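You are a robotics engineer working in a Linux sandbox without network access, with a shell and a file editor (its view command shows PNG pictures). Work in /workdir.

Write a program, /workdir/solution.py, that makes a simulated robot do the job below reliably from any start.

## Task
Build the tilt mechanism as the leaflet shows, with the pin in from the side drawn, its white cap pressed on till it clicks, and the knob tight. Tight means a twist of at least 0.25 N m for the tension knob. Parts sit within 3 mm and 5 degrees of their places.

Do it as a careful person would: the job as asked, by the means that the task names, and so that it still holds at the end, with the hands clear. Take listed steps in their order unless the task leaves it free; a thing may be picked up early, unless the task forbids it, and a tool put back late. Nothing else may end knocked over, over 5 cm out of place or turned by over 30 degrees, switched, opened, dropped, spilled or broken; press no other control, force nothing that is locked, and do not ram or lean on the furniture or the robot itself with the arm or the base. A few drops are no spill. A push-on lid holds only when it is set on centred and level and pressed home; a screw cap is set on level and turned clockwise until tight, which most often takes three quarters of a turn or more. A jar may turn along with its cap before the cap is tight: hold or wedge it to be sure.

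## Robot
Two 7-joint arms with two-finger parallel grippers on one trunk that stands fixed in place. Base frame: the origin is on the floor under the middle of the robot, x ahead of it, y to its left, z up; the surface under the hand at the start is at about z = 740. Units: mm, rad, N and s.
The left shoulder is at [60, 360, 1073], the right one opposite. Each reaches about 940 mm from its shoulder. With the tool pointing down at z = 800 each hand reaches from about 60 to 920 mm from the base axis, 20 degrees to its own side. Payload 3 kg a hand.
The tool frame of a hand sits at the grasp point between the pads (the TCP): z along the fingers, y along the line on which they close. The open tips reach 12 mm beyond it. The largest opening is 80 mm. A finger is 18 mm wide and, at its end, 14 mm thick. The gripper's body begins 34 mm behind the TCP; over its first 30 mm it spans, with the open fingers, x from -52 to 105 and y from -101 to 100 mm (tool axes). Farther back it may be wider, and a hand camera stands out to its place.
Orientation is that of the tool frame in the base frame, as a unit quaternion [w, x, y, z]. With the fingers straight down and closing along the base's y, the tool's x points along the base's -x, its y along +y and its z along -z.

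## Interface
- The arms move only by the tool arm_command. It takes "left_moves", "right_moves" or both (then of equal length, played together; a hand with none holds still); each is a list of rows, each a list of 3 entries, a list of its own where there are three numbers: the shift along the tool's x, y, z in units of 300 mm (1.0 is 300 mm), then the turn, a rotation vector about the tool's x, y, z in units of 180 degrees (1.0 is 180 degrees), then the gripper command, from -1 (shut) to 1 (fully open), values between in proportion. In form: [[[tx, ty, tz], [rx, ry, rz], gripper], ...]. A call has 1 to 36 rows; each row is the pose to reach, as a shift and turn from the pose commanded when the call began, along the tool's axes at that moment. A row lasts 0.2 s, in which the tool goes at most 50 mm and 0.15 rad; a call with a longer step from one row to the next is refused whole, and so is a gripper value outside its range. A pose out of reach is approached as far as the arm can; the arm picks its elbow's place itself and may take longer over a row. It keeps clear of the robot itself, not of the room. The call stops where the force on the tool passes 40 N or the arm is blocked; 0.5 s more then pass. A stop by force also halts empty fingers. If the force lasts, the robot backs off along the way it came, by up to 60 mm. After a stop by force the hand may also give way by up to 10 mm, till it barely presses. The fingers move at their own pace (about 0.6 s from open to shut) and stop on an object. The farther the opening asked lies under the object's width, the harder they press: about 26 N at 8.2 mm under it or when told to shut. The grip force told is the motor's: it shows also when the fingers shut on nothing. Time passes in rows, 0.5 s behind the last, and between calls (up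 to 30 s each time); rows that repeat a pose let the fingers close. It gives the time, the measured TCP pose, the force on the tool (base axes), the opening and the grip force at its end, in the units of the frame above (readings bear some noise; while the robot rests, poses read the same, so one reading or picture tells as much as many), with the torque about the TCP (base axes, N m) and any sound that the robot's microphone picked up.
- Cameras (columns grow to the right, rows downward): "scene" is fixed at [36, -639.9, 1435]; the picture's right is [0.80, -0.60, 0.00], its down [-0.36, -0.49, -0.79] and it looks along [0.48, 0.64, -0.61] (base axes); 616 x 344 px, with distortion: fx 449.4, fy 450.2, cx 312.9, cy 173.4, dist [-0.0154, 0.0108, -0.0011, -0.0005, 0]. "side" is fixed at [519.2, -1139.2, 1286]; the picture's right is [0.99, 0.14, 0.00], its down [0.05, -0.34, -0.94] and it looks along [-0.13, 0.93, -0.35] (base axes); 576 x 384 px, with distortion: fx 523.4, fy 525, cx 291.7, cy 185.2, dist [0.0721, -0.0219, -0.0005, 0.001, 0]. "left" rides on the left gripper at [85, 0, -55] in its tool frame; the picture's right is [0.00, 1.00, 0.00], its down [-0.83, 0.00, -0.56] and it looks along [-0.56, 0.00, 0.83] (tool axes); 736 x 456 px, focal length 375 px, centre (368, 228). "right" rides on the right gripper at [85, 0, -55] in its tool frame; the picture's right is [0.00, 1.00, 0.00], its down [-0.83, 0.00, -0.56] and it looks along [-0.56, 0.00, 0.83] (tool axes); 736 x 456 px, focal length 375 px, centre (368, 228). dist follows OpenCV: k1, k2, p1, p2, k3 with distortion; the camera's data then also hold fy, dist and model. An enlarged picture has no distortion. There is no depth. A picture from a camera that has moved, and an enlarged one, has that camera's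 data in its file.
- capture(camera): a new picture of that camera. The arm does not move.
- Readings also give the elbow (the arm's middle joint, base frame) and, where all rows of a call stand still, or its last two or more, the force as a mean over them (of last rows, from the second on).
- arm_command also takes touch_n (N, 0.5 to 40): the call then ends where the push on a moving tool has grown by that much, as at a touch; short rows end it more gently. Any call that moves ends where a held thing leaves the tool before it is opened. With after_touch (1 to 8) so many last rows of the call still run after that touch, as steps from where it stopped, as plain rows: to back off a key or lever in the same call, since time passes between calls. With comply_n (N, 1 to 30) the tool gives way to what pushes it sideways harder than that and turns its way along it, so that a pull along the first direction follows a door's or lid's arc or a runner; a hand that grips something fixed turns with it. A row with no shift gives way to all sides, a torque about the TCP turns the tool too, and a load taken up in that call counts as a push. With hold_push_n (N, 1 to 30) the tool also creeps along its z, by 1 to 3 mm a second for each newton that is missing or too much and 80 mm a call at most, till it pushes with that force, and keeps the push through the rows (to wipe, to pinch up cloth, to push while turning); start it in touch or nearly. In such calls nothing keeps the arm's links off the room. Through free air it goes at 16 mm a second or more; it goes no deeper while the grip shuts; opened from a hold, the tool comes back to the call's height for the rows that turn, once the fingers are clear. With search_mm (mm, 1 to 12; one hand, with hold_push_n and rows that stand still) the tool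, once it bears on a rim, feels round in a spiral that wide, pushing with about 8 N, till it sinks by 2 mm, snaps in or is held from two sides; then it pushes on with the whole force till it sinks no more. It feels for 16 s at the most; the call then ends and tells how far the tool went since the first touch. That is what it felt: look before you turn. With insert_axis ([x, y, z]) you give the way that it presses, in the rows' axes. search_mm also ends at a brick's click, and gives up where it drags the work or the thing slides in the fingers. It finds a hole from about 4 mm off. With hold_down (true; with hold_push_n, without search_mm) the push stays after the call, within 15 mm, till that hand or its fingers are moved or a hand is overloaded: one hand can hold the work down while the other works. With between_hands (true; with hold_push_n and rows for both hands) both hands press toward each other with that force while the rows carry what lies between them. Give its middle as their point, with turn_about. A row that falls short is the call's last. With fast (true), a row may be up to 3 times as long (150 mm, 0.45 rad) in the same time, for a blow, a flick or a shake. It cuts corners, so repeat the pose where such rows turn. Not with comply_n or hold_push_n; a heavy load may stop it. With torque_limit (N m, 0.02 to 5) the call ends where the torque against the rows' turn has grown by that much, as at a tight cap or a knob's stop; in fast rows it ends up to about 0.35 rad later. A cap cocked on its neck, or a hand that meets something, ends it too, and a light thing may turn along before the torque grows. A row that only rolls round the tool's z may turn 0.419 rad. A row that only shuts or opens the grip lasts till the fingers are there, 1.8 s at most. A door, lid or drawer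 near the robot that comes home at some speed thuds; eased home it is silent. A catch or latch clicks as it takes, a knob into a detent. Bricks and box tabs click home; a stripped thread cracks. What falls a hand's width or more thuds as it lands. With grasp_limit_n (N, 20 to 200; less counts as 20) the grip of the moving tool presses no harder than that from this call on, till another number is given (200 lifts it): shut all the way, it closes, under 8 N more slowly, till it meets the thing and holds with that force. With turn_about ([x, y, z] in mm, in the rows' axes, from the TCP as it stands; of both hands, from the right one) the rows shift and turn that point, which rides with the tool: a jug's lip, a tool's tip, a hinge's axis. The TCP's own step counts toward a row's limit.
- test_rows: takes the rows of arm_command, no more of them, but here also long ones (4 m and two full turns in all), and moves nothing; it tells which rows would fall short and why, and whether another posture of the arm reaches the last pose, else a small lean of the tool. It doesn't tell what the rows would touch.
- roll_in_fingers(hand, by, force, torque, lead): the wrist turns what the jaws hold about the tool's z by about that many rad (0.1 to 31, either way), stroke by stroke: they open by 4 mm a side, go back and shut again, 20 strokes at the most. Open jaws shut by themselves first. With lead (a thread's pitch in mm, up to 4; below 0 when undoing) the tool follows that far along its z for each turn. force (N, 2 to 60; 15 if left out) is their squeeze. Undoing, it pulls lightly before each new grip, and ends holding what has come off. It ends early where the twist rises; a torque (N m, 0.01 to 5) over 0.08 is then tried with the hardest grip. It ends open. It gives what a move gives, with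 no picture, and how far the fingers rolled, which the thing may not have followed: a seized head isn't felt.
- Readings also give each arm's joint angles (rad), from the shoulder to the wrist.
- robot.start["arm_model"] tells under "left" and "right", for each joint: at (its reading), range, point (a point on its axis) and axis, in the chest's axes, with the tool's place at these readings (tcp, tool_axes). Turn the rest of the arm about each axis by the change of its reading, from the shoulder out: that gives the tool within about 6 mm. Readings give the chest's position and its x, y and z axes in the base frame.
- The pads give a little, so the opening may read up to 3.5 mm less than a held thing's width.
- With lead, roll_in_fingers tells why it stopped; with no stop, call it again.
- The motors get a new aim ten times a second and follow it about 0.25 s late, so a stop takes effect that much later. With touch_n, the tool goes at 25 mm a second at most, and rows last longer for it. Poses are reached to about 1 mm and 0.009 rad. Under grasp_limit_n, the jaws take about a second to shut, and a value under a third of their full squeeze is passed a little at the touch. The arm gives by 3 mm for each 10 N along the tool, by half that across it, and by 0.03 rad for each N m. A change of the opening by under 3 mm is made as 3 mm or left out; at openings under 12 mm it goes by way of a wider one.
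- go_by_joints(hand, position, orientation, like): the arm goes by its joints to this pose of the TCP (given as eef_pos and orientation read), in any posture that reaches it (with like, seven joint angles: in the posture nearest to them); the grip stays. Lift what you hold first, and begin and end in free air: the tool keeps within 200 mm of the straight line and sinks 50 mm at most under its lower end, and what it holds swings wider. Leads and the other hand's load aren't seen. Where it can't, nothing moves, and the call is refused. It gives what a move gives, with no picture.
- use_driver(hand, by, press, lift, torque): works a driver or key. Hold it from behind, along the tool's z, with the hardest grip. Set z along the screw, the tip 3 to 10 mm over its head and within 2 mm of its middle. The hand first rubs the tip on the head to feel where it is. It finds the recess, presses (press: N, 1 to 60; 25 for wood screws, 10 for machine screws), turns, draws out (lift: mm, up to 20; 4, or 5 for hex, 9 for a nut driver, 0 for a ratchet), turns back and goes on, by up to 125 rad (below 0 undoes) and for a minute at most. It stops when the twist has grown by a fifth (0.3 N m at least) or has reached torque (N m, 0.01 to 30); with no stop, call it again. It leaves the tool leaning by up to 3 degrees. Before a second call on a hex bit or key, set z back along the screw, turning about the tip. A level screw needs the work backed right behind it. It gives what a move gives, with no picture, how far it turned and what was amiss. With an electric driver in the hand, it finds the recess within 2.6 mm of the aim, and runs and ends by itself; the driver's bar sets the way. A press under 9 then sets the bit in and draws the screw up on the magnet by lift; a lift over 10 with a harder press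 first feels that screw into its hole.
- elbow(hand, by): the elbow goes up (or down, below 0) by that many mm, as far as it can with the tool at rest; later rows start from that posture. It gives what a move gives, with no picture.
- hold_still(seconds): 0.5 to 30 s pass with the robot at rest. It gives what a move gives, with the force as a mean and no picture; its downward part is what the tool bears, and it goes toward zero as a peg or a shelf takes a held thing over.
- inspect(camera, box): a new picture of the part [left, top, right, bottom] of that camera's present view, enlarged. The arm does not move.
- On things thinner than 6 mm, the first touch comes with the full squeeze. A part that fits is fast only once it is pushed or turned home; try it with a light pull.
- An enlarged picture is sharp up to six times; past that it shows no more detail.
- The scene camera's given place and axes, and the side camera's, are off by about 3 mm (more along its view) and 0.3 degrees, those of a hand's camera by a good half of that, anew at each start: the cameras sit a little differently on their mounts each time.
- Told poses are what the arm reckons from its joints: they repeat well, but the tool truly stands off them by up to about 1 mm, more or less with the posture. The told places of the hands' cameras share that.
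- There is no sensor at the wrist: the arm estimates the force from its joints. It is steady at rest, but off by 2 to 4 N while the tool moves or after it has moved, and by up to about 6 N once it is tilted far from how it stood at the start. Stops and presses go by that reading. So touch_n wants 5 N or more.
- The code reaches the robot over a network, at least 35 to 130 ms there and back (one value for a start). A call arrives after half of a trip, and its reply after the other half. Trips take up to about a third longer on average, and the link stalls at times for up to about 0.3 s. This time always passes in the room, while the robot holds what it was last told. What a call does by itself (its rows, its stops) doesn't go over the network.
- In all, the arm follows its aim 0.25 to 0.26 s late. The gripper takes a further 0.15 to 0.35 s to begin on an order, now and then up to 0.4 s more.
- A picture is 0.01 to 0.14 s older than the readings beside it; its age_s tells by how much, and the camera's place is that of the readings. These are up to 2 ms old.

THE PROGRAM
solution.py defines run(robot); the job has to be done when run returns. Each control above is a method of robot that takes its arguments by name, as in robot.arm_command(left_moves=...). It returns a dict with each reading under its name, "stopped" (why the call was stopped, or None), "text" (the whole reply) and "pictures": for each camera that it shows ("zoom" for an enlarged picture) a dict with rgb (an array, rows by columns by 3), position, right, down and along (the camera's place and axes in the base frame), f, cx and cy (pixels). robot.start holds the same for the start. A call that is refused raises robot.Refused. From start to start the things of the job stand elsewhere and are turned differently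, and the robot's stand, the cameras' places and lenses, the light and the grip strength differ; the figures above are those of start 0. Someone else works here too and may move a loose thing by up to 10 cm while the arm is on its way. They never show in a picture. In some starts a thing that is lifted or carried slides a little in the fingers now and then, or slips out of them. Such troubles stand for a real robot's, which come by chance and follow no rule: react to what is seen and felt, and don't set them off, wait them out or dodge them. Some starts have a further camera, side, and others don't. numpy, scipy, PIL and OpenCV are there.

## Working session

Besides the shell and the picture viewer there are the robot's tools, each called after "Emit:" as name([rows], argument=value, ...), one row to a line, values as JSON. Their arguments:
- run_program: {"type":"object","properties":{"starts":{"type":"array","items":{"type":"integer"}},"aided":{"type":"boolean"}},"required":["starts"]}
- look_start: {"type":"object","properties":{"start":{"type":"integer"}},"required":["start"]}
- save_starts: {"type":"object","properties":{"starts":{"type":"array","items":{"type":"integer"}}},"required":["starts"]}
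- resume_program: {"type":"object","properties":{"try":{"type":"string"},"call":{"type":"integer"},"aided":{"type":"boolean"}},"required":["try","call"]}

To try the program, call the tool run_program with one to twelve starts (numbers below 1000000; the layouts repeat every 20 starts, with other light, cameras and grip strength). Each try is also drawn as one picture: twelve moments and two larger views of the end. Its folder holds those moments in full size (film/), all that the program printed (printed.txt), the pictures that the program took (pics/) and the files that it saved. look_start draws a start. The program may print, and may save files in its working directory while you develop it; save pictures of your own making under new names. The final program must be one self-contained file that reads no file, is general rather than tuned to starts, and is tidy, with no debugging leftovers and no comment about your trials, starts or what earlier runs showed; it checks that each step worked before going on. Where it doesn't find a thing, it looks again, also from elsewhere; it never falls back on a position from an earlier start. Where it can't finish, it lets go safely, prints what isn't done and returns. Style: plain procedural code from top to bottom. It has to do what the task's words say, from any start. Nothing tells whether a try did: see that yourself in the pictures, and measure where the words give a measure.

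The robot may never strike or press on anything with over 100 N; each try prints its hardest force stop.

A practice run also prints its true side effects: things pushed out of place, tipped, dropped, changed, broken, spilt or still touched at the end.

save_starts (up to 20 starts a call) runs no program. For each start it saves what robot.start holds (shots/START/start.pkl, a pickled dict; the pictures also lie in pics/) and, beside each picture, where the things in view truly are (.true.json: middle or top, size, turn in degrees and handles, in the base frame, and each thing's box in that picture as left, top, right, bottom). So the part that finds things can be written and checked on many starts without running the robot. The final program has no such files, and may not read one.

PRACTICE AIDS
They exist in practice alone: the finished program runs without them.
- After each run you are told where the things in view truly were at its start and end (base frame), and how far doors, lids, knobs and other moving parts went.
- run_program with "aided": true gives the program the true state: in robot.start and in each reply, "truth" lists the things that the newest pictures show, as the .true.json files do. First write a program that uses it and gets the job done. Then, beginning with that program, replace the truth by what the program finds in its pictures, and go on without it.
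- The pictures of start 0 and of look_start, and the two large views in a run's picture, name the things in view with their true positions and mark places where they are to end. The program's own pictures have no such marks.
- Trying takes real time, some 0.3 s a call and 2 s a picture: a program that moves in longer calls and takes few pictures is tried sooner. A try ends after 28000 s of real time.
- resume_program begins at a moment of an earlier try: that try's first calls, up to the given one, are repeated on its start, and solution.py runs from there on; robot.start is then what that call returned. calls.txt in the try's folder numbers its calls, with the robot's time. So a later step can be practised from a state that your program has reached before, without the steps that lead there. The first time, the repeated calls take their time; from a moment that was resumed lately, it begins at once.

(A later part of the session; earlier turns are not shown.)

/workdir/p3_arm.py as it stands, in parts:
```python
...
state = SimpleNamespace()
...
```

```bash
cd /workdir && ls && cat p1_geom.py p2_parts.py
```

```text
body.py
debug.py
dev.py
exp.py
lib.py
models0.py
montage.py
p1_geom.py
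p2_parts.py
p3_arm.py
pics
runs
shots
show_truth.py
solution.py
start0
t1.py
t2.py
t3.py
from types import SimpleNamespace

import cv2
import numpy as np
from scipy.spatial.transform import Rotation

PI = np.pi


# ---------------------------------------------------------------- poses (4 x 4, mm and rad)

def pose(at=(0, 0, 0), turn=(0, 0, 0)):
    T = np.eye(4)
    T[:3, :3] = Rotation.from_rotvec(turn).as_matrix()
    T[:3, 3] = at
    return T


def flat(x, y, z, yaw=0.0):
    return pose((x, y, z), (0, 0, yaw))


def inv(T):
    return np.linalg.inv(T)


def apply(T, points):
    return np.asarray(points, float) @ T[:3, :3].T + T[:3, 3]


def six(T):
    """Shift and rotation vector of a pose."""
    return np.r_[T[:3, 3], Rotation.from_matrix(T[:3, :3]).as_rotvec()]


def yaw_of(T):
    return np.arctan2(T[1, 0], T[0, 0])


def wrap(angle):
    return (angle + PI) % (2 * PI) - PI


def length(v):
    return np.linalg.norm(v, axis=-1)


# ---------------------------------------------------------------- shapes

def circle(r, gap=1.5):
    a = np.linspace(0, 2 * PI, max(16, int(2 * PI * r / gap)), endpoint=False)
    return r * np.c_[np.cos(a), np.sin(a)]


def rounded(corners, r):
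    """A polygon with its corners rounded off."""
    corners, out = np.array(corners, float), []
    for a, b, c in zip(np.roll(corners, 1, 0), corners, np.roll(corners, -1, 0)):
        u, v = (a - b) / length(a - b), (c - b) / length(c - b)
        cut = r / np.tan(np.arccos(u @ v) / 2)
        out += [b + cut * ((1 - t) ** 2 * u + t ** 2 * v) for t in np.linspace(0, 1, 7)]
    return np.array(out)


def trace(line, z, gap):
    """Evenly spaced points, each with its direction, along a closed line at height z."""
    line = np.r_[line, line[:1]]
    run = np.r_[0, np.cumsum(length(np.diff(line, axis=0)))]
    s = np.linspace(0, run[-1], max(16, int(run[-1] / gap)), endpoint=False) + gap / 2
    a, b = (np.c_[np.interp(t, run, line[:, 0]), np.interp(t, run, line[:, 1]), t * 0 + z] for t in (s, s + 0.01))
    return np.c_[a, (b - a) / np.maximum(length(b - a), 1e-9)[:, None]]


def solid(section, heights, edges, at):
    """A body for hiding tests: its section as a bitmap of 8 cells to the mm, a little shrunk."""
    low = section.min(0) - 1
    cells = np.zeros(((section.max(0) + 1 - low) * 8).astype(int)[::-1], np.uint8)
    cv2.fillPoly(cells, [np.round((section - low) * 8 * 16).astype(np.int32)], 1, shift=4)
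    return dict(cells=cv2.erode(cells, np.ones((5, 5))), low=low, heights=heights, section=section,
                edges=np.concatenate(edges), at=at, back=inv(at))


def prism(outline, z0, z1, at=np.eye(4), gap=2.0, holes=(), scales=(1, 1)):
    outline = np.array(outline, float)
    edges = [trace(line * scale, z, gap) for line in (outline, *holes) for z, scale in zip((z0, z1), scales)]
    if len(outline) <= 8:
        edges += [[[x, y, z, 0, 0, 1]] for x, y in outline for z in np.arange(z0 + gap / 2, z1, gap)]
    return solid(outline * min(scales), (z0, z1), edges, at)


def lathe(profile, at=np.eye(4), gap=1.5):
    """A turned body; the profile (radius, height) runs counterclockwise from its underside."""
    profile = np.array(profile, float)
    edges = [trace(circle(r, 0.3), z, gap) for r, z in profile if r > 0]
    body = solid(profile, None, edges, at)
    if profile[0, 0] == 0:
        body = solid(np.r_[profile, profile[::-1] * (-1, 1)], None, edges, at)
    return dict(body, profile=profile, gap=gap)


def contour(body, eye):
    """Points on the lines where a turned body curves out of sight of the eye."""
    rows, side, away = [np.zeros((0, 6))], np.arctan2(eye[1], eye[0]), length(eye[:2])
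    for (r0, z0), (r1, z1) in zip(body["profile"], body["profile"][1:]):
        if z1 - z0 < 2 or min(r0, r1) == 0:
            continue
        cosine = (r0 + (r1 - r0) / (z1 - z0) * (eye[2] - z0)) / max(away, 1e-6)
        if abs(cosine) < 1:
            t = np.arange(body["gap"] / 2, z1 - z0, body["gap"])[:, None] / (z1 - z0)
            for a in (side + np.arccos(cosine), side - np.arccos(cosine)):
                p, q = (np.array([r * np.cos(a), r * np.sin(a), z]) for r, z in ((r0, z0), (r1, z1)))
                rows.append(np.c_[p + t * (q - p), np.tile((q - p) / length(q - p), (len(t), 1))])
    return np.concatenate(rows)


def inside(shape, points):
    """Which of the points, given in the shape's frame, lie within it."""
    hit = np.zeros(len(points), bool)
    for body in shape:
        p = apply(body["back"], points)
        if body["heights"]:
            near = np.flatnonzero((p[:, 2] > body["heights"][0] + 0.15) & (p[:, 2] < body["heights"][1] - 0.15))
            q = p[near, :2]
        else:
            near, q = np.arange(len(p)), np.c_[np.hypot(p[:, 0], p[:, 1]), p[:, 2]]
        q = (q - body["low"]) * 8 + 0.5
        rows, cols = body["cells"].shape
        ok = (q[:, 0] > 0) & (q[:, 1] > 0) & (q[:, 0] < cols) & (q[:, 1] < rows)
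        hit[near[ok]] |= body["cells"][q[ok, 1].astype(int), q[ok, 0].astype(int)] > 0
    return hit


# ---------------------------------------------------------------- fitting a shape to pictures

def project(view, points):
    p = apply(view["back"], points)
    return p[..., :2] / np.maximum(p[..., 2:], 1.0) * view["f"] + view["centre"]


def make_view(picture, shift=(0, 0, 0)):
    """A picture with its camera's pose, moved by shift."""
    T = np.eye(4)
    T[:3, :3] = Rotation.from_matrix(np.array([picture[k] for k in ("right", "down", "along")]).T).as_matrix()
    T[:3, 3] = np.add(picture["position"], shift)
    rgb = np.asarray(picture["rgb"], np.float32)
    return dict(T=T, back=inv(T), f=picture["f"], centre=np.array([picture["cx"], picture["cy"]]) - 0.5,
                rgb=rgb, soft=cv2.GaussianBlur(rgb, (0, 0), 0.8), hand=[])


def visible_edges(view, shape, T, others=()):
    """The edge points of a shape at pose T that the view shows, in the shape's frame."""
    eye, rows = apply(inv(T), view["T"][:3, 3]), []
    for body in shape:
        e = body["edges"] if body["heights"] else np.r_[body["edges"], contour(body, apply(body["back"], eye))]
        rows.append(np.c_[apply(body["at"], e[:, :3]), e[:, 3:] @ body["at"][:3, :3].T])
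    rows = np.concatenate(rows)
    uv = project(view, apply(T, rows[:, :3]))
    rows = rows[((uv > 3) & (uv < np.array(view["rgb"].shape[1::-1]) - 4)).all(1)]
    ray = (eye - rows[:, :3]) / length(eye - rows[:, :3])[:, None]
    seen = np.abs((ray * rows[:, 3:]).sum(1)) < 0.97
    steps = np.r_[0.5, 1:40:1.2, 40:150:2.5]
    for thing, at in [(shape, T), *others]:
        k = np.flatnonzero(seen)
        path = rows[k, None, :3] + steps[:, None] * ray[k, None]
        seen[k] = ~inside(thing, apply(inv(at) @ T, path.reshape(-1, 3))).reshape(len(k), len(steps)).any(1)
    for thing, at in view["hand"]:
        k = np.flatnonzero(seen)
        path = eye - np.minimum(np.arange(60, 135, 2.0), length(eye - rows[k, :3])[:, None])[..., None] * ray[k, None]
        seen[k] = ~inside(thing, apply(inv(at) @ T, path.reshape(-1, 3))).reshape(path.shape[:2]).any(1)
    return rows[seen]


def measure_edges(view, rows, T, reach):
    """For each edge point: how the pose moves it across the edge, and the offsets (mm) and
    weights of the strongest edges that the picture has within reach of it."""
    points = apply(T, rows[:, :3])
    uv = project(view, points)
    along = project(view, apply(T, rows[:, :3] + 0.1 * rows[:, 3:])) - uv
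    along /= length(along)[:, None]
    across = along[:, ::-1] * (1, -1)
    scale = view["f"] / apply(view["back"], points)[:, 2]
    moves = [project(view, apply(T @ pose(d[:3], d[3:]), rows[:, :3])) - uv for d in np.eye(6) * 1e-3]
    slope = np.stack([(m * across).sum(1) for m in moves], 1) * 1e3 / scale[:, None]
    s = np.arange(-int(reach * np.median(scale)) - 4, int(reach * np.median(scale)) + 5)
    line = uv[:, None] + s[:, None] * across[:, None]
    tone = sum(cv2.remap(view["soft"], (line + t * along[:, None]).astype(np.float32), None, cv2.INTER_LINEAR,
                         borderMode=cv2.BORDER_REPLICATE) for t in (-3, -1.5, 0, 1.5, 3)) / 5
    step = length(tone[:, 2:] - tone[:, :-2])
    a, b, c = step[:, :-2], step[:, 1:-1], step[:, 2:]
    contrast = b / (tone[:, 2:-2].mean(2) + 30)
    peak = np.where((b >= a) & (b > c), contrast, 0)
    best = np.argsort(-peak, 1)[:, :5]
    offset = s[2:-2] + 0.5 * (c - a) / np.maximum(2 * b - a - c, 1e-6)
    offset, peak = np.take_along_axis(offset, best, 1), np.take_along_axis(peak, best, 1)
    noise = max(0.03, 3 * np.median(contrast))
    weight = peak ** 4 / (peak ** 4 + noise ** 4) * np.sqrt(peak / np.maximum(peak[:, :1], 1e-6))
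    return slope, np.where(peak > 0, offset, 0) / scale[:, None], weight, np.maximum(0.1, 0.6 / scale)


def fit(views, shape, guess, slack, others=(), reach=4.0):
    """The pose near the guess that lays the shape's edges on those of the views, and the share of
    its edges found there. slack: how far the guess may be off, along and about the shape's axes."""
    T, slack, share = guess, np.maximum(slack, 1e-5), 0.0
    for stage, span in enumerate((reach, max(reach / 2.5, 1.2), 1.0)):
        found = [(view, visible_edges(view, shape, T, others)) for view in views]
        found = [measure_edges(view, rows, T, span) for view, rows in found if len(rows) > 10]
        if not found:
            return guess, 0.0
        slope, offset, weight, sharp = (np.concatenate(x) for x in zip(*found))
        off = six(inv(guess) @ T)
        spread = np.minimum(slack, span / 2 / np.maximum(np.abs(slope).max(0), 1e-6))
        tries = np.random.default_rng(stage).normal(size=(12 if stage == 0 else 3, 6)) * spread
        tries[0] = 0
        for blur in np.r_[np.geomspace(span / 3, 0.08, 12), 0, 0, 0]:
            width = np.maximum(blur, sharp)[:, None]
            miss = offset - (tries @ slope.T)[..., None]
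            match = weight * np.exp(-0.5 * (miss / width) ** 2)
            pull = match / (match.sum(2, keepdims=True) + 0.1) / (4 * width ** 2)
            normal = np.einsum("kn,ni,nj->kij", pull.sum(2), slope, slope, optimize=True) + np.diag(slack ** -2.0)
            push = (pull * miss).sum(2) @ slope - (off + tries) / slack ** 2
            tries = tries + 1.3 * np.linalg.solve(normal, push[..., None])[..., 0]
        best = np.argmax(np.log(match.sum(2) + 0.1).sum(1) / 4 - 0.5 * (((off + tries) / slack) ** 2).sum(1))
        T = T @ pose(tries[best, :3], tries[best, 3:])
        share = ((np.abs(miss[best]) < 2.5 * width) & (weight > 0.3)).any(1).mean()
    return T, share


# ---------------------------------------------------------------- the parts and the hand

ACROSS = pose(turn=(PI / 2, 0, 0))      # a section drawn in x and z, extruded toward -y
ALONG = pose(turn=(0, PI / 2, 0))       # a turned body whose axis is x
TABLE, MAT = 740.0, 3.0
BOLT_X, BOLT_TOP, PEGS_X, PIVOT_Z, CHEEK_Y = 50.0, 96.0, (79.0, -66.0), 28.0, 30.0


def rectangle(x0, x1, y0, y1):
    return [(x0, y0), (x1, y0), (x1, y1), (x0, y1)]


def plate_shape():
    ear = np.array([(95, 40), (100, 68), (68, 72), (50, 40)], float)
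    outline = rounded(np.r_[ear, ear[::-1] * (-1, 1), -ear, ear[::-1] * (1, -1)], 9.8)
    slots = [circle(4, 0.5) * (1.38, 1) + (x, y) for x in (-83, 83) for y in (-57, 57)]
    cheek = [(-56, 3.9), (56, 3.9), (56, 17.8), (20.1, 43.8), (-20.1, 43.8), (-56, 17.8)]
    bore = [circle(4.75, 0.3) + (0, PIVOT_Z)]
    posts = [lathe([(0, 3.9), (4, 3.9), (4, top - 1), (3, top), (0, top)], flat(x, 0, 0))
             for x, top in ((PEGS_X[0], 12.9), (PEGS_X[1], 12.9), (BOLT_X, BOLT_TOP))]
    return [prism(outline, 0, 3.9, gap=3, holes=slots), prism(cheek, 26.5, CHEEK_Y, ACROSS, holes=bore),
            prism(cheek, -CHEEK_Y, -26.5, ACROSS, holes=bore), *posts]


def knob_shape():
    a = np.linspace(0, 2 * PI, 120, endpoint=False)
    star = (24.3 + 2.67 * np.cos(6 * a))[:, None] * np.c_[np.cos(a), np.sin(a)]
    return [prism(star, 11, 25, gap=1.5, scales=(0.968, 1)), prism(star, 25, 28, gap=1.5, scales=(1, 0.888)),
            lathe([(0, 0), (12.05, 0), (13.08, 11), (0, 11)])]


def finger_shape():
    """The finger on the tool's +y side, with its pad's face in y = 0."""
    face = [(-8.6, -5.4), (8.6, -5.4), (8.6, 9.5), (6.3, 11.8), (-6.3, 11.8), (-8.6, 9.5)]
    shank = [(8.4, -5.4), (14.4, -5.4), (25.4, -21.9), (25.4, -34), (16.9, -34), (16.9, -21.9)]
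    return [prism(face, -9.5, 0, ACROSS, gap=1), prism(face, -14.4, -9.5, ACROSS, gap=1),
            prism(shank, -9.75, 9.75, flat(0, 0, 0, PI / 2) @ ACROSS, gap=1)]


FINGER = finger_shape()
SHAPES = {
    "plate": plate_shape(),
    "stop": [lathe([(4.6, 0), (12, 0), (12, 10), (5.6, 10), (4.6, 8.95)], gap=1)],
    "housing": [prism(rectangle(-80, 92, -25.5, 25.5), 0, 27.5, holes=[circle(4.6, 0.3) + (BOLT_X, 0)]),
                prism(circle(4.8, 0.3) + (0, 14), -25.5, 25.5, ACROSS, gap=1.5),
                lathe([(13.8, 27.5), (19.85, 27.5), (18, 60), (13.8, 60)], flat(-45, 0, 0))],
    "pin": [lathe([(0, -14), (8, -14), (9, -13), (9, 0), (4, 0), (4, 70.8), (2.8, 72), (0, 72)], ALONG, gap=1)],
    "cap": [lathe([(0, -17), (7.8, -17), (9, -15.8), (9, 0), (5.75, 0), (4.3, -1.45), (4.3, -11), (0, -11)], ALONG,
                  gap=1)],
    "cup": [lathe([(4.5, 0), (20, 0), (20, 11), (17.95, 11), (16.75, 9.8), (16.75, 3), (4.5, 3)])],
    "spring": [lathe([(11, 1), (16, 1), (16, 37), (11, 37)])],
    "cover": [lathe([(20, 0), (24.4, 0), (21.9, 27), (4.45, 27), (4.45, 25), (18, 25)])],
    "knob": knob_shape(),
}
```

```bash
cd /workdir && cat p3_arm.py exp.py body.py debug.py
```

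```text
# ---------------------------------------------------------------- moving and looking

SHOULDER = {"left": np.array([60.0, 360, 1073]), "right": np.array([60.0, -360, 1073])}
SIDE = {"left": 1, "right": -1}
DOWN = pose(turn=(0, PI, 0))
state = SimpleNamespace()


class NotDone(Exception):
    pass


def call(control, **arguments):
    state.reading = getattr(state.robot, control)(**arguments)
    return state.reading


def tool(hand):
    w, x, y, z = state.reading[hand + "_orientation"]
    return pose(state.reading[hand + "_eef_pos"], Rotation.from_quat([x, y, z, w]).as_rotvec())


def opening(hand):
    return state.reading[hand + "_opening"]


def down(at, yaw=0.0, tilt=0.0):
    """A tool pose with the fingers down and the camera looking toward yaw; tilt raises the camera."""
    return flat(*at, yaw) @ pose(turn=(0, tilt, 0)) @ DOWN


def shifted(T, by):
    return pose(by) @ T


def wrist_turn(hand, T):
    """The bearing of a tool pose from the shoulder, and its yaw from the middle of the wrist's range."""
    x, y, _ = T[:3, 3] - 207 * T[:3, 2] - SHOULDER[hand]
    middle = np.arctan2(y, x) - SIDE[hand] * PI / 4
    return middle, wrap(np.arctan2(-T[0, 1], T[1, 1]) - middle)


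def stretch(hand, T):
    """The distance from shoulder to wrist at a tool pose."""
    x, y, z = apply(inv(T), SHOULDER[hand])
    return np.hypot(np.hypot(x, y) - 88, z + 207)


def in_reach(hand, T):
    return 250 < stretch(hand, T) < 700 and abs(wrist_turn(hand, T)[1]) < 2.65


def way(hand, start, goal, step=40.0):
    """Poses from start to goal, on a straight line and round the way that the wrist can turn."""
    a, b = (sum(wrist_turn(hand, T)) for T in (start, goal))
    lean = flat(0, 0, 0, -a) @ start
    bend = six(inv(lean) @ flat(0, 0, 0, -b) @ goal)[3:]
    shift = goal[:3, 3] - start[:3, 3]
    count = int(max(length(shift) / step, np.hypot(b - a, length(bend)) / min(0.13, step / 150))) + 1
    poses = []
    for t in np.arange(1, count + 1) / count:
        T = flat(0, 0, 0, a + t * (b - a)) @ lean @ pose(turn=t * bend)
        T[:3, 3] = start[:3, 3] + t * shift
        poses.append(T)
    return poses


def rows_for(hand, start, poses):
    steps = [six(inv(start) @ T) for T in poses]
    return [[list(d[:3] / 300), list(d[3:] / PI), state.jaws[hand] / 40 - 1] for d in steps]


def move(goals, step=40.0, **options):
    """Move one hand or both to their goals. Tells why the move was cut short, or None."""
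    while True:
        ways = {hand: way(hand, tool(hand), goal, step) for hand, goal in goals.items()}
        count = max(map(len, ways.values()))
        rows = {hand + "_moves": rows_for(hand, tool(hand), (poses + poses[-1:] * count)[:min(count, 22)])
                for hand, poses in ways.items()}
        before = {hand: tool(hand) for hand in goals}
        stopped = call("arm_command", **rows, **options)["stopped"]
        if stopped or count <= 22:
            return stopped
        if all(length(six(inv(before[hand]) @ tool(hand)) * (1, 1, 1, 100, 100, 100)) < 3 for hand in goals):
            return "out of reach"


def go(hand, goal, within=1.5, step=40.0):
    """Move through free air, and correct until the tool is within so many mm of the goal."""
    for _ in range(4):
        stopped = move({hand: goal}, step)
        miss = length(six(inv(tool(hand)) @ goal) * (1, 1, 1, 80, 80, 80))
        if stopped:
            raise NotDone(f"the {hand} hand was stopped: {stopped}")
        if miss < within:
            return
    if miss > within + 3:
        raise NotDone(f"the {hand} hand falls {miss:.0f} mm short")


def set_jaws(hand, width, force=200):
    state.jaws[hand] = float(np.clip(width, 0, 80))
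    call("arm_command", grasp_limit_n=force, **{hand + "_moves": rows_for(hand, np.eye(4), [np.eye(4)] * 2)})


def fingers(width):
    """Both fingers, in the tool's frame."""
    return [dict(body, at=T @ body["at"], back=body["back"] @ inv(T))
            for T in (flat(0, width / 2, 0), flat(0, -width / 2, 0, PI)) for body in FINGER]


def calibrate(hand, picture):
    """Find where a hand's camera truly sits, from where it shows the hand's own fingers."""
    view = make_view(picture)
    T, share = fit([view], fingers(opening(hand)), tool(hand), [2.5, 1.5, 2.5, 0.002, 0.001, 0.002], reach=6)
    state.mount[hand] = inv(tool(hand)) @ view["T"]
    state.lens[hand] = dict(f=view["f"], centre=view["centre"], size=np.array(view["rgb"].shape[1::-1]))
    state.camera_shift[hand] = -six(inv(tool(hand)) @ T)[:3]
    return share > 0.5


def look(hand, points=None):
    """A view from a hand's camera: the whole of it, or enlarged to the part that shows the points."""
    lens = state.lens[hand]
    if points is None:
        picture = call("capture", camera=hand)["pictures"][hand]
    else:
        uv = np.clip(project(dict(lens, back=inv(tool(hand) @ state.mount[hand])), points), 0, lens["size"])
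        size = lens["size"] * np.clip((np.ptp(uv, axis=0) / lens["size"]).max(), 1 / 6, 1)
        low = np.clip((uv.min(0) + uv.max(0) - size) / 2, 0, lens["size"] - size)
        picture = call("inspect", camera=hand, box=[int(v) for v in np.r_[low, low + size]])["pictures"]["zoom"]
    view = make_view(picture, tool(hand)[:3, :3] @ state.camera_shift[hand])
    view["hand"] = [(fingers(opening(hand)), tool(hand))]
    return view


def cloud(name, T, margin=0.0):
    p = np.concatenate([apply(T @ b["at"], b["edges"][:, :3]) for b in SHAPES[name]])
    return np.concatenate([p[::5] + d for d in np.r_[np.eye(3), -np.eye(3)] * margin]) if margin else p

def begin(robot):
    state.robot, state.reading = robot, robot.start
    state.jaws = {h: opening(h) for h in SIDE}
    state.mount, state.lens, state.camera_shift = {}, {}, {}
    for h in SIDE:
        calibrate(h, robot.start["pictures"][h] if h in robot.start["pictures"] else call("capture", camera=h)["pictures"][h])

def true_pose(name, k=0):
    full = dict(plate="seat plate", stop="rubber stop", housing="rocker housing", pin="pivot pin", cap="pin cap", cup="spring cup", spring="tilt spring", cover="spring cover", knob="tension knob")[name]
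    t = [t for t in call("capture", camera="side")["truth"] if t["name"] == full][k]
    x, y, z = t["centre"]; a = np.radians(t["yaw"] + 90)
    if name == "pin": return flat(x, y + 29, z, -PI / 2)
    if name == "cap": return flat(x, y + 8.5, z, PI / 2)
    return flat(x, y, t["foot_top_z"][0], a) @ flat(-6 * (name == "housing"), 0, 0)

def slack_for(name, shift, tilt, spin):
    s = [shift, shift, shift, tilt, tilt, spin]
    if name in ("pin", "cap"): s[3:] = [0, tilt, spin]
    if name in ("stop", "cup", "spring", "cover"): s[5] = 0
    return s

placed = []
def see(hand, name, guess, slack, others=(), reach=4.0):
    return fit([look(hand, cloud(name, guess, reach + 2))], SHAPES[name], guess, slack, others, reach)[0]

def pick(hand, name, T, at, yaw, tilt, width, lift=130, force=200):
    grip = lambda T: down(apply(T, at), yaw(T), tilt)
    state.jaws[hand] = min(80, width + 20)
    here = tool(hand); here[2, 3] = max(here[2, 3], 920); go(hand, here)
    over = grip(T); over[2, 3] = 920; go(hand, over)
    go(hand, shifted(grip(T), (0, 0, 70)))
    T = see(hand, name, T, slack_for(name, 1.5, 0.005, 0.02))
    go(hand, shifted(grip(T), (0, 0, 15)), 0.5)
    move({hand: grip(T)}, 10, touch_n=10)
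    set_jaws(hand, 0, force)
    H = inv(tool(hand)) @ T
    print("held", name, six(H))
    go(hand, shifted(tool(hand), (0, 0, lift)))
    return inhand(hand, name, H)

def inhand(hand, name, H):
    T = see(hand, name, tool(hand) @ H, slack_for(name, 1.5, 0.03, 0.02))
    H2 = inv(tool(hand)) @ T
    print("in hand", name, H2[:3, 3], "change", six(H2 @ inv(H)) * (1, 1, 1, 57, 57, 57))
    return H2

def plate_look(hand, P, held=None):
    others = [(SHAPES[n], P @ S) for n, S in placed] + ([(SHAPES[held[0]], tool(hand) @ held[1])] if held else [])
    return see(hand, "plate", P, [1.5, 1.5, 1.5, 0.004, 0.004, 0.01], others)

def goal_for(hand, name, H, target, yaw):
    G = target @ inv(H)
    if name in ("stop", "cup", "spring", "cover", "knob"):
        G = target @ flat(0, 0, 0, yaw - np.arctan2(-G[0, 1], G[1, 1])) @ inv(H)
    return G

def put(hand, name, H, P, seat, entry, yaw, width, extra=1.5, hover=20, release=True):
    up = lambda z: P @ flat(0, 0, z - seat[2, 3]) @ seat
    G = goal_for(hand, name, H, up(entry + hover), yaw); G[2, 3] = max(G[2, 3], tool(hand)[2, 3]); go(hand, G)
    go(hand, goal_for(hand, name, H, up(entry + hover), yaw))
    P = plate_look(hand, P, (name, H)); H = inhand(hand, name, H)
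    go(hand, goal_for(hand, name, H, up(entry + 3), yaw), 0.3)
    print(move({hand: goal_for(hand, name, H, up(seat[2, 3] - extra), yaw)}, 5, touch_n=8))
    print("part in plate", six(inv(P) @ tool(hand) @ H))
    if release:
        set_jaws(hand, width + 10)
        go(hand, shifted(tool(hand), (0, 0, 60 if name != "cup" else 70)))
        P = plate_look(hand, P)
        T = see(hand, name, P @ seat, slack_for(name, 1.5, 0.02, 0.02), [(SHAPES["plate"], P)] + [(SHAPES[n], P @ S) for n, S in placed])
        print("seated", name, six(inv(P) @ T))
        placed.append((name, seat))
        here = tool(hand); here[2, 3] = 930; go(hand, here)
    return P

def park(hand):
    here = tool(hand); here[2, 3] = max(here[2, 3], 930); go(hand, here)
    go(hand, down((380, SIDE[hand] * 420, 1000)))

def run(robot):
    begin(robot)
    park("right"); go("left", down((450, 300, 1000)))
    P = true_pose("plate")
    H = pick("left", "plate", P, (-15, 0, 33), yaw_of, 0, 60, lift=20)
    P = flat(640, 50, 743, 0)
    go("left", shifted(P, (0, 0, 20)) @ inv(H))
    H = inhand("left", "plate", H)
    print(move({"left": shifted(P, (0, 0, -3)) @ inv(H)}, 5, touch_n=10))
    set_jaws("left", 80); go("left", shifted(tool("left"), (0, 0, 150))); P = plate_look("left", P)
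    park("left")
    stops = [true_pose("stop", k) for k in (0, 1)]
    for T, x, tilt in zip(stops, PEGS_X, (0.18, 0)):
        T = flat(*T[:3, 3])
        H = pick("left", "stop", T, (2 if tilt else -3, 0, 15), lambda T: 0, tilt, 24)
        P = put("left", "stop", H, P, flat(x, 0, 4), 13, 0, 24)
    park("left")
    H = pick("left", "housing", true_pose("housing"), (-45, 0, 54), lambda T: yaw_of(T) - PI / 2, 0, 38)
    P = put("left", "housing", H, P, flat(0, 0, 14), 96, 0, 38)
    park("left"); truth()


# ================= development only
import os as _os
_fit, _call, _count = fit, call, [0, 0]
np.set_printoptions(precision=2, suppress=True, linewidth=200)


def fit(views, shape, guess, slack, others=(), reach=4.0):
    T, share = _fit(views, shape, guess, slack, others, reach)
    name = next((k for k, v in SHAPES.items() if v is shape), "other")
    if getattr(state, "quiet", False):
        return T, share
    _count[0] += 1
    print(f"   fit {_count[0]:03d} {name} share {share:.2f} at", T[:3, 3], "yaw %.1f" % np.degrees(yaw_of(T)),
          "moved", six(inv(guess) @ T) * (1, 1, 1, 57.3, 57.3, 57.3))
    for k, view in enumerate(views):
        im = (255 * (view["rgb"] / 255) ** 0.7).astype(np.uint8).copy()
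        for u, v in project(view, apply(T, visible_edges(view, shape, T, others)[:, :3])):
            cv2.circle(im, (int(u * 8), int(v * 8)), 8, (255, 0, 255), -1, cv2.LINE_AA, 3)
        im = im[::-1, ::-1, ::-1].copy()
        cv2.putText(im, f"{_count[0]:03d} {name} {share:.2f}", (5, 20), 0, 0.7, (0, 255, 255), 2)
        cv2.imwrite(f"fit_{_count[0]:03d}_{k}.jpg", im)
    return T, share


def call(control, **arguments):
    r = _call(control, **arguments)
    _count[1] += 1
    if control not in ("capture", "inspect"):
        extra = [l for l in r["text"].split("\n") if not l.startswith(("left_", "right_", "chest", "time_s", "left joints", "right joints", "truth"))]
        for h in [h for h in SIDE if h + "_moves" in arguments or arguments.get("hand") == h]:
            print(f"      [{_count[1]} t={r['time_s']:.1f}] {h[0]} n={len(arguments.get(h + '_moves', []))}", np.array(r[h + "_eef_pos"]), "F", np.array(r[h + "_force"]),
                  "M", np.array(r[h + "_torque"]), "o", r[h + "_opening"], "g", r[h + "_finger_force"],
                  {k: v for k, v in arguments.items() if not k.endswith("moves")} or "", " | ".join(extra)[:400])
    return r


def truth(*names):
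    for t in call("capture", camera="side" if "side" in state.robot.start["pictures"] else "scene").get("truth", []):
        if not names or any(n in t["name"] for n in names):
            print("   TRUTH", t["name"], t["centre"], t["yaw"], t["tilt"], t["foot_top_z"], {k: v for k, v in t.items() if k not in ("name", "centre", "yaw", "tilt", "foot_top_z", "size", "box")} or "")
```

```bash
cd /workdir && python - <<'E'
import re
s=open('p3_arm.py').read()
s=s.replace('''    state.reading = getattr(state.robot, control)(**arguments)
    return state.reading
''','''    reply = getattr(state.robot, control)(**arguments)
    state.reading = {**state.reading, **reply}
    return reply
''')
open('p3_arm.py','w').write(s)
E
cat p1_geom.py p2_parts.py p3_arm.py exp.py body.py debug.py > solution.py; cat dev.py; cat montage.py; python show_truth.py 2>/dev/null | head -60
```

```text
import json, numpy as np, cv2
from PIL import Image
def load(path):
    d = json.load(open(path[:-4] + '.json'))
    d['rgb'] = np.array(Image.open(path).convert('RGB'))
    return d
def proj(pic, P):
    d = np.asarray(P, float) - np.array(pic['position'])
    z = d @ np.array(pic['along'])
    return np.stack([pic['cx'] + pic['f'] * (d @ np.array(pic['right'])) / z, pic['cy'] + pic['f'] * (d @ np.array(pic['down'])) / z], -1)
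def ortho(pic, o, a, b, ra, rb, s, grid=10, gamma=0.6):
    """plane through o with axes a (right) and b (up)"""
    A, B = np.meshgrid(np.arange(ra[0], ra[1], 1 / s), np.arange(rb[1], rb[0], -1 / s))
    uv = proj(pic, np.array(o) + A[..., None] * np.array(a) + B[..., None] * np.array(b)).astype(np.float32) - 0.5
    im = cv2.remap(pic['rgb'], uv[..., 0], uv[..., 1], cv2.INTER_CUBIC)
    im = (255 * (im / 255.) ** gamma).astype(np.uint8)
    ov = im.copy()
    for x in range(int(np.ceil(ra[0] / grid)) * grid, int(ra[1]), grid):
        u = int(round((x - ra[0]) * s)); cv2.line(ov, (u, 0), (u, im.shape[0]), (0, 255, 255), 1); cv2.putText(im, str(x), (u + 2, 12), 0, 0.4, (255, 0, 0))
    for y in range(int(np.ceil(rb[0] / grid)) * grid, int(rb[1]), grid):
        v = int(round((rb[1] - y) * s)); cv2.line(ov, (0, v), (im.shape[1], v), (0, 255, 255), 1); cv2.putText(im, str(y), (2, v - 2), 0, 0.4, (255, 0, 0))
    return cv2.addWeighted(im, 0.75, ov, 0.25, 0)
def save(ims, path='/tmp/m.png', cols=1):
    w = max(i.shape[1] for i in ims); rows = [ims[k:k + cols] for k in range(0, len(ims), cols)]
    H = [max(i.shape[0] for i in r) for r in rows]
    W = np.zeros((sum(H), w * cols, 3), np.uint8); y = 0
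    for r, h in zip(rows, H):
        for k, i in enumerate(r): W[y:y + i.shape[0], k * w:k * w + i.shape[1]] = i
        y += h
    Image.fromarray(W).save(path)
import p1_geom as G
def overlay(view, items, scale=1, others=(), gamma=0.7):
    im = (255 * (view['rgb'] / 255.) ** gamma).astype(np.uint8)
    im = cv2.resize(im, None, fx=scale, fy=scale, interpolation=cv2.INTER_CUBIC)
    for k, (shape, T) in enumerate(items):
        rows = G.visible_edges(view, shape, T, list(others) + [x for j, x in enumerate(items) if j != k])
        for u, v in (G.project(view, G.apply(T, rows[:, :3])) + 0.5) * scale - 0.5:
            cv2.circle(im, (int(round(u*8)), int(round(v*8))), 8, [(255, 0, 0), (0, 255, 0), (255, 0, 255), (0,255,255)][k % 4], -1, cv2.LINE_AA, 3)
    return im
def refine(make, params, free, views, poses, slack, rounds=(3,2,1.2,0.8,0.6,0.5), others=lambda k,T: ()):
    """joint fit of dimensions and one pose for each view"""
    params = dict(params); poses0 = list(poses); poses = list(poses); nf = len(free); p0 = dict(params)
    from scipy.spatial import cKDTree
    for span in rounds:
        shape = make(**params); alts = [make(**dict(params, **{k: params[k] + 0.02})) for k in free]
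        A = []; 
        for k, v in enumerate(views):
            T = poses[k]; rows = G.visible_edges(v, shape, T, others(k,T))
            slope, off, w, sharp = G.measure_edges(v, rows, T, span)
            uv = G.project(v, G.apply(T, rows[:, :3])); al = G.project(v, G.apply(T, rows[:, :3] + 0.1 * rows[:, 3:])) - uv
            al /= G.length(al)[:, None]; ac = al[:, ::-1] * (1, -1); sc = v['f'] / G.apply(v['back'], G.apply(T, rows[:, :3]))[:, 2]
            J = np.zeros((len(rows), nf + 6 * len(views))); J[:, nf + 6 * k:nf + 6 * k + 6] = slope
            eye = G.apply(G.inv(T), v['T'][:3, 3])
            for j, alt in enumerate(alts):
                R = []
                for body in alt:
                    e = body["edges"] if body["heights"] else np.r_[body["edges"], G.contour(body, G.apply(body["back"], eye))]
                    R.append(np.c_[G.apply(body["at"], e[:, :3]), e[:, 3:] @ body["at"][:3, :3].T])
                R = np.concatenate(R); d, i = cKDTree(R).query(rows)
                g = ((G.project(v, G.apply(T, R[i, :3])) - uv) * ac).sum(1) / sc / 0.02
                J[:, j] = np.where(d < 0.15, g, 0)
            A.append((J, off, w, sharp))
        J, off, w, sharp = (np.concatenate(x) for x in zip(*A))
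        sig = np.r_[[3.0] * nf, np.tile(slack, len(views))]
        o = np.r_[[params[k] - p0[k] for k in free], np.concatenate([G.six(G.inv(a) @ b) for a, b in zip(poses0, poses)])]
        x = np.zeros(len(sig))
        for blur in np.geomspace(span / 2.5, span / 6, 25):
            wd = np.maximum(blur, sharp)[:, None]; miss = off - (J @ x)[:, None]
            m = w * np.exp(-0.5 * (miss / wd) ** 2); p = m / (m.sum(1, keepdims=True) + 0.1) / (4 * wd ** 2)
            N = J.T @ (J * p.sum(1)[:, None]) + np.diag(sig ** -2.0)
            x += np.linalg.solve(N, (p * miss).sum(1) @ J - (o + x) / sig ** 2)
        for j, k in enumerate(free): params[k] += x[j]
        poses = [T @ G.pose(x[nf + 6 * k:][:3], x[nf + 6 * k:][3:6]) for k, T in enumerate(poses)]
    sd = np.sqrt(np.diag(np.linalg.inv(N)))
    print(', '.join(f'{k}={params[k]:.2f}({sd[j]:.2f})' for j, k in enumerate(free)))
    return params, poses
import inspect
def defaults(f): return {k: p.default for k, p in inspect.signature(f).parameters.items()}
np.set_printoptions(precision=2, suppress=True, linewidth=170)
import sys
from PIL import Image
# usage: montage.py out cols scale rot files...
out, cols, scale, rot = sys.argv[1], int(sys.argv[2]), float(sys.argv[3]), int(sys.argv[4])
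ims=[Image.open(f).convert('RGB').rotate(rot,expand=True) for f in sys.argv[5:]]
ims=[i.resize((int(i.width*scale),int(i.height*scale)),Image.LANCZOS) for i in ims]
w=max(i.width for i in ims);h=max(i.height for i in ims)
W=Image.new('RGB',(w*cols,h*((len(ims)+cols-1)//cols)))
for k,i in enumerate(ims): W.paste(i,((k%cols)*w,(k//cols)*h))
W.save(out)
start 0 ['lef', 'righ', 'scen', 'sid']
    folding rule     [845.0, 460.0, 757.0] [235.0, 17.0, 34.0] -80.0 0 [740.0, 774.0] 
    leaflet          [733.0, 52.0, 873.0] [420.0, 193.0, 265.0] -90.0 0 [740.0, 1005.0] 
    masking tape     [825.0, -390.0, 752.0] [112.0, 112.0, 25.0] -90.0 0 [740.0, 765.0] 
    pin cap          [357.0, -140.0, 769.0] [18.0, 18.0, 17.0] 180.0 90 [758.0, 779.0] 
    pivot pin        [444.0, 352.0, 770.0] [18.0, 18.0, 86.0] 0.0 90 [760.0, 780.0] 
    rocker housing   [405.0, 204.0, 770.0] [51.0, 172.0, 60.0] 107.0 0 [740.0, 800.0] 
    rubber stop      [265.0, 106.0, 745.0] [24.0, 24.0, 10.0] 160.0 0 [740.0, 750.0] 
    rubber stop      [307.0, -68.0, 745.0] [24.0, 24.0, 10.0] 96.0 0 [740.0, 750.0] 
    seat plate       [492.0, 1.0, 791.0] [144.0, 200.0, 96.0] -99.0 0 [743.0, 839.0] 
    spring cover     [559.0, -184.0, 753.0] [49.0, 49.0, 27.0] -147.0 0 [740.0, 767.0] 
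    spring cup       [405.0, -213.0, 745.0] [40.0, 40.0, 11.0] 73.0 0 [740.0, 751.0] 
    tension knob     [453.0, -303.0, 754.0] [46.0, 53.0, 28.0] 151.0 0 [740.0, 768.0] 
    tilt spring      [482.0, -213.0, 760.0] [32.0, 32.0, 40.0] 103.0 0 [740.0, 780.0] 
start 1 ['lef', 'righ', 'scen', 'sid']
    leaflet          [870.0, -2.0, 873.0] [420.0, 193.0, 265.0] -90.0 0 [740.0, 1005.0] 
    pin cap          [457.0, -90.0, 769.0] [18.0, 18.0, 17.0] 180.0 90 [758.0, 779.0] 
    pivot pin        [545.0, 402.0, 770.0] [18.0, 18.0, 86.0] 0.0 90 [760.0, 780.0] 
    rocker housing   [688.0, 368.0, 770.0] [51.0, 172.0, 60.0] 28.0 0 [740.0, 800.0] 
    rubber stop      [432.0, 471.0, 745.0] [24.0, 24.0, 10.0] -79.0 0 [740.0, 750.0] 
    rubber stop      [460.0, 373.0, 745.0] [24.0, 24.0, 10.0] -99.0 0 [740.0, 750.0] 
    seat plate       [518.0, 115.0, 791.0] [144.0, 200.0, 96.0] 14.0 0 [743.0, 839.0] 
    spring cover     [540.0, -257.0, 753.0] [49.0, 49.0, 27.0] 57.0 0 [740.0, 767.0] 
    spring cup       [529.0, -71.0, 745.0] [40.0, 40.0, 11.0] -143.0 0 [740.0, 751.0] 
    tension knob     [631.0, -118.0, 754.0] [46.0, 53.0, 28.0] -170.0 0 [740.0, 768.0] 
    tilt spring      [402.0, -84.0, 760.0] [32.0, 32.0, 40.0] 25.0 0 [740.0, 780.0] 
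start 2 ['lef', 'righ', 'scen', 'sid']
    pin cap          [557.0, -40.0, 769.0] [18.0, 18.0, 17.0] 180.0 90 [758.0, 779.0] 
    pivot pin        [645.0, 452.0, 770.0] [18.0, 18.0, 86.0] 0.0 90 [760.0, 780.0] 
    rocker housing   [532.0, 461.0, 770.0] [51.0, 172.0, 60.0] 89.0 0 [740.0, 800.0] 
    rubber stop      [481.0, 187.0, 745.0] [24.0, 24.0, 10.0] 85.0 0 [740.0, 750.0] 
    rubber stop      [497.0, 99.0, 745.0] [24.0, 24.0, 10.0] -119.0 0 [740.0, 750.0] 
    seat plate       [726.0, 155.0, 791.0] [144.0, 200.0, 96.0] 139.0 0 [743.0, 839.0] 
    spring cover     [772.0, -203.0, 753.0] [49.0, 49.0, 27.0] 126.0 0 [740.0, 767.0] 
    spring cup       [588.0, -168.0, 745.0] [40.0, 40.0, 11.0] 51.0 0 [740.0, 751.0] 
    tension knob     [750.0, -59.0, 754.0] [46.0, 53.0, 28.0] 34.0 0 [740.0, 768.0] 
    tilt spring      [660.0, -127.0, 760.0] [32.0, 32.0, 40.0] 156.0 0 [740.0, 780.0] 
start 3 ['lef', 'righ', 'scen', 'sid']
    pin cap          [507.0, -140.0, 769.0] [18.0, 18.0, 17.0] 180.0 90 [758.0, 779.0] 
    pivot pin        [594.0, 352.0, 770.0] [18.0, 18.0, 86.0] 0.0 90 [760.0, 780.0] 
    rocker housing   [713.0, 360.0, 770.0] [51.0, 172.0, 60.0] -150.0 0 [740.0, 800.0] 
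    rubber stop      [474.0, 87.0, 745.0] [24.0, 24.0, 10.0] -68.0 0 [740.0, 750.0] 
    rubber stop      [499.0, 256.0, 745.0] [24.0, 24.0, 10.0] 161.0 0 [740.0, 750.0] 
    seat plate       [585.0, 72.0, 791.0] [144.0, 200.0, 96.0] -1.0 0 [743.0, 839.0] 
    spring cover     [718.0, -166.0, 753.0] [49.0, 49.0, 27.0] 88.0 0 [740.0, 767.0] 
    spring cup       [594.0, -132.0, 745.0] [40.0, 40.0, 11.0] -74.0 0 [740.0, 751.0] 
    tension knob     [585.0, -239.0, 754.0] [46.0, 53.0, 28.0] 11.0 0 [740.0, 768.0] 
    tilt spring      [688.0, -101.0, 760.0] [32.0, 32.0, 40.0] 147.0 0 [740.0, 780.0] 
start 4 ['lef', 'righ', 'scen', 'sid']
    leaflet          [892.0, 4.0, 873.0] [420.0, 193.0, 265.0] -92.0 0 [740.0, 1005.0] 
    pin cap          [507.0, -40.0, 769.0] [18.0, 18.0, 17.0] 180.0 90 [758.0, 779.0] 
    pivot pin        [594.0, 452.0, 770.0] [18.0, 18.0, 86.0] 0.0 90 [760.0, 780.0] 
    rocker housing   [724.0, 412.0, 770.0] [51.0, 172.0, 60.0] -38.0 0 [740.0, 800.0] 
    rubber stop      [467.0, 323.0, 745.0] [24.0, 24.0, 10.0] -180.0 0 [740.0, 750.0] 
    rubber stop      [552.0, 305.0, 745.0] [24.0, 24.0, 10.0] 141.0 0 [740.0, 750.0] 
    seat plate       [545.0, 152.0, 791.0] [144.0, 200.0, 96.0] -54.0 0 [743.0, 839.0] 
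    spring cover     [723.0, -178.0, 753.0] [49.0, 49.0, 27.0] 172.0 0 [740.0, 767.0] 
    spring cup       [699.0, -73.0, 745.0] [40.0, 40.0, 11.0] -109.0 0 [740.0, 751.0] 
    tension knob     [549.0, -256.0, 754.0] [46.0, 53.0, 28.0] -159.0 0 [740.0, 768.0] 
    tilt spring      [596.0, -103.0, 760.0] [32.0, 32.0, 40.0] 123.0 0 [740.0, 780.0] 
```

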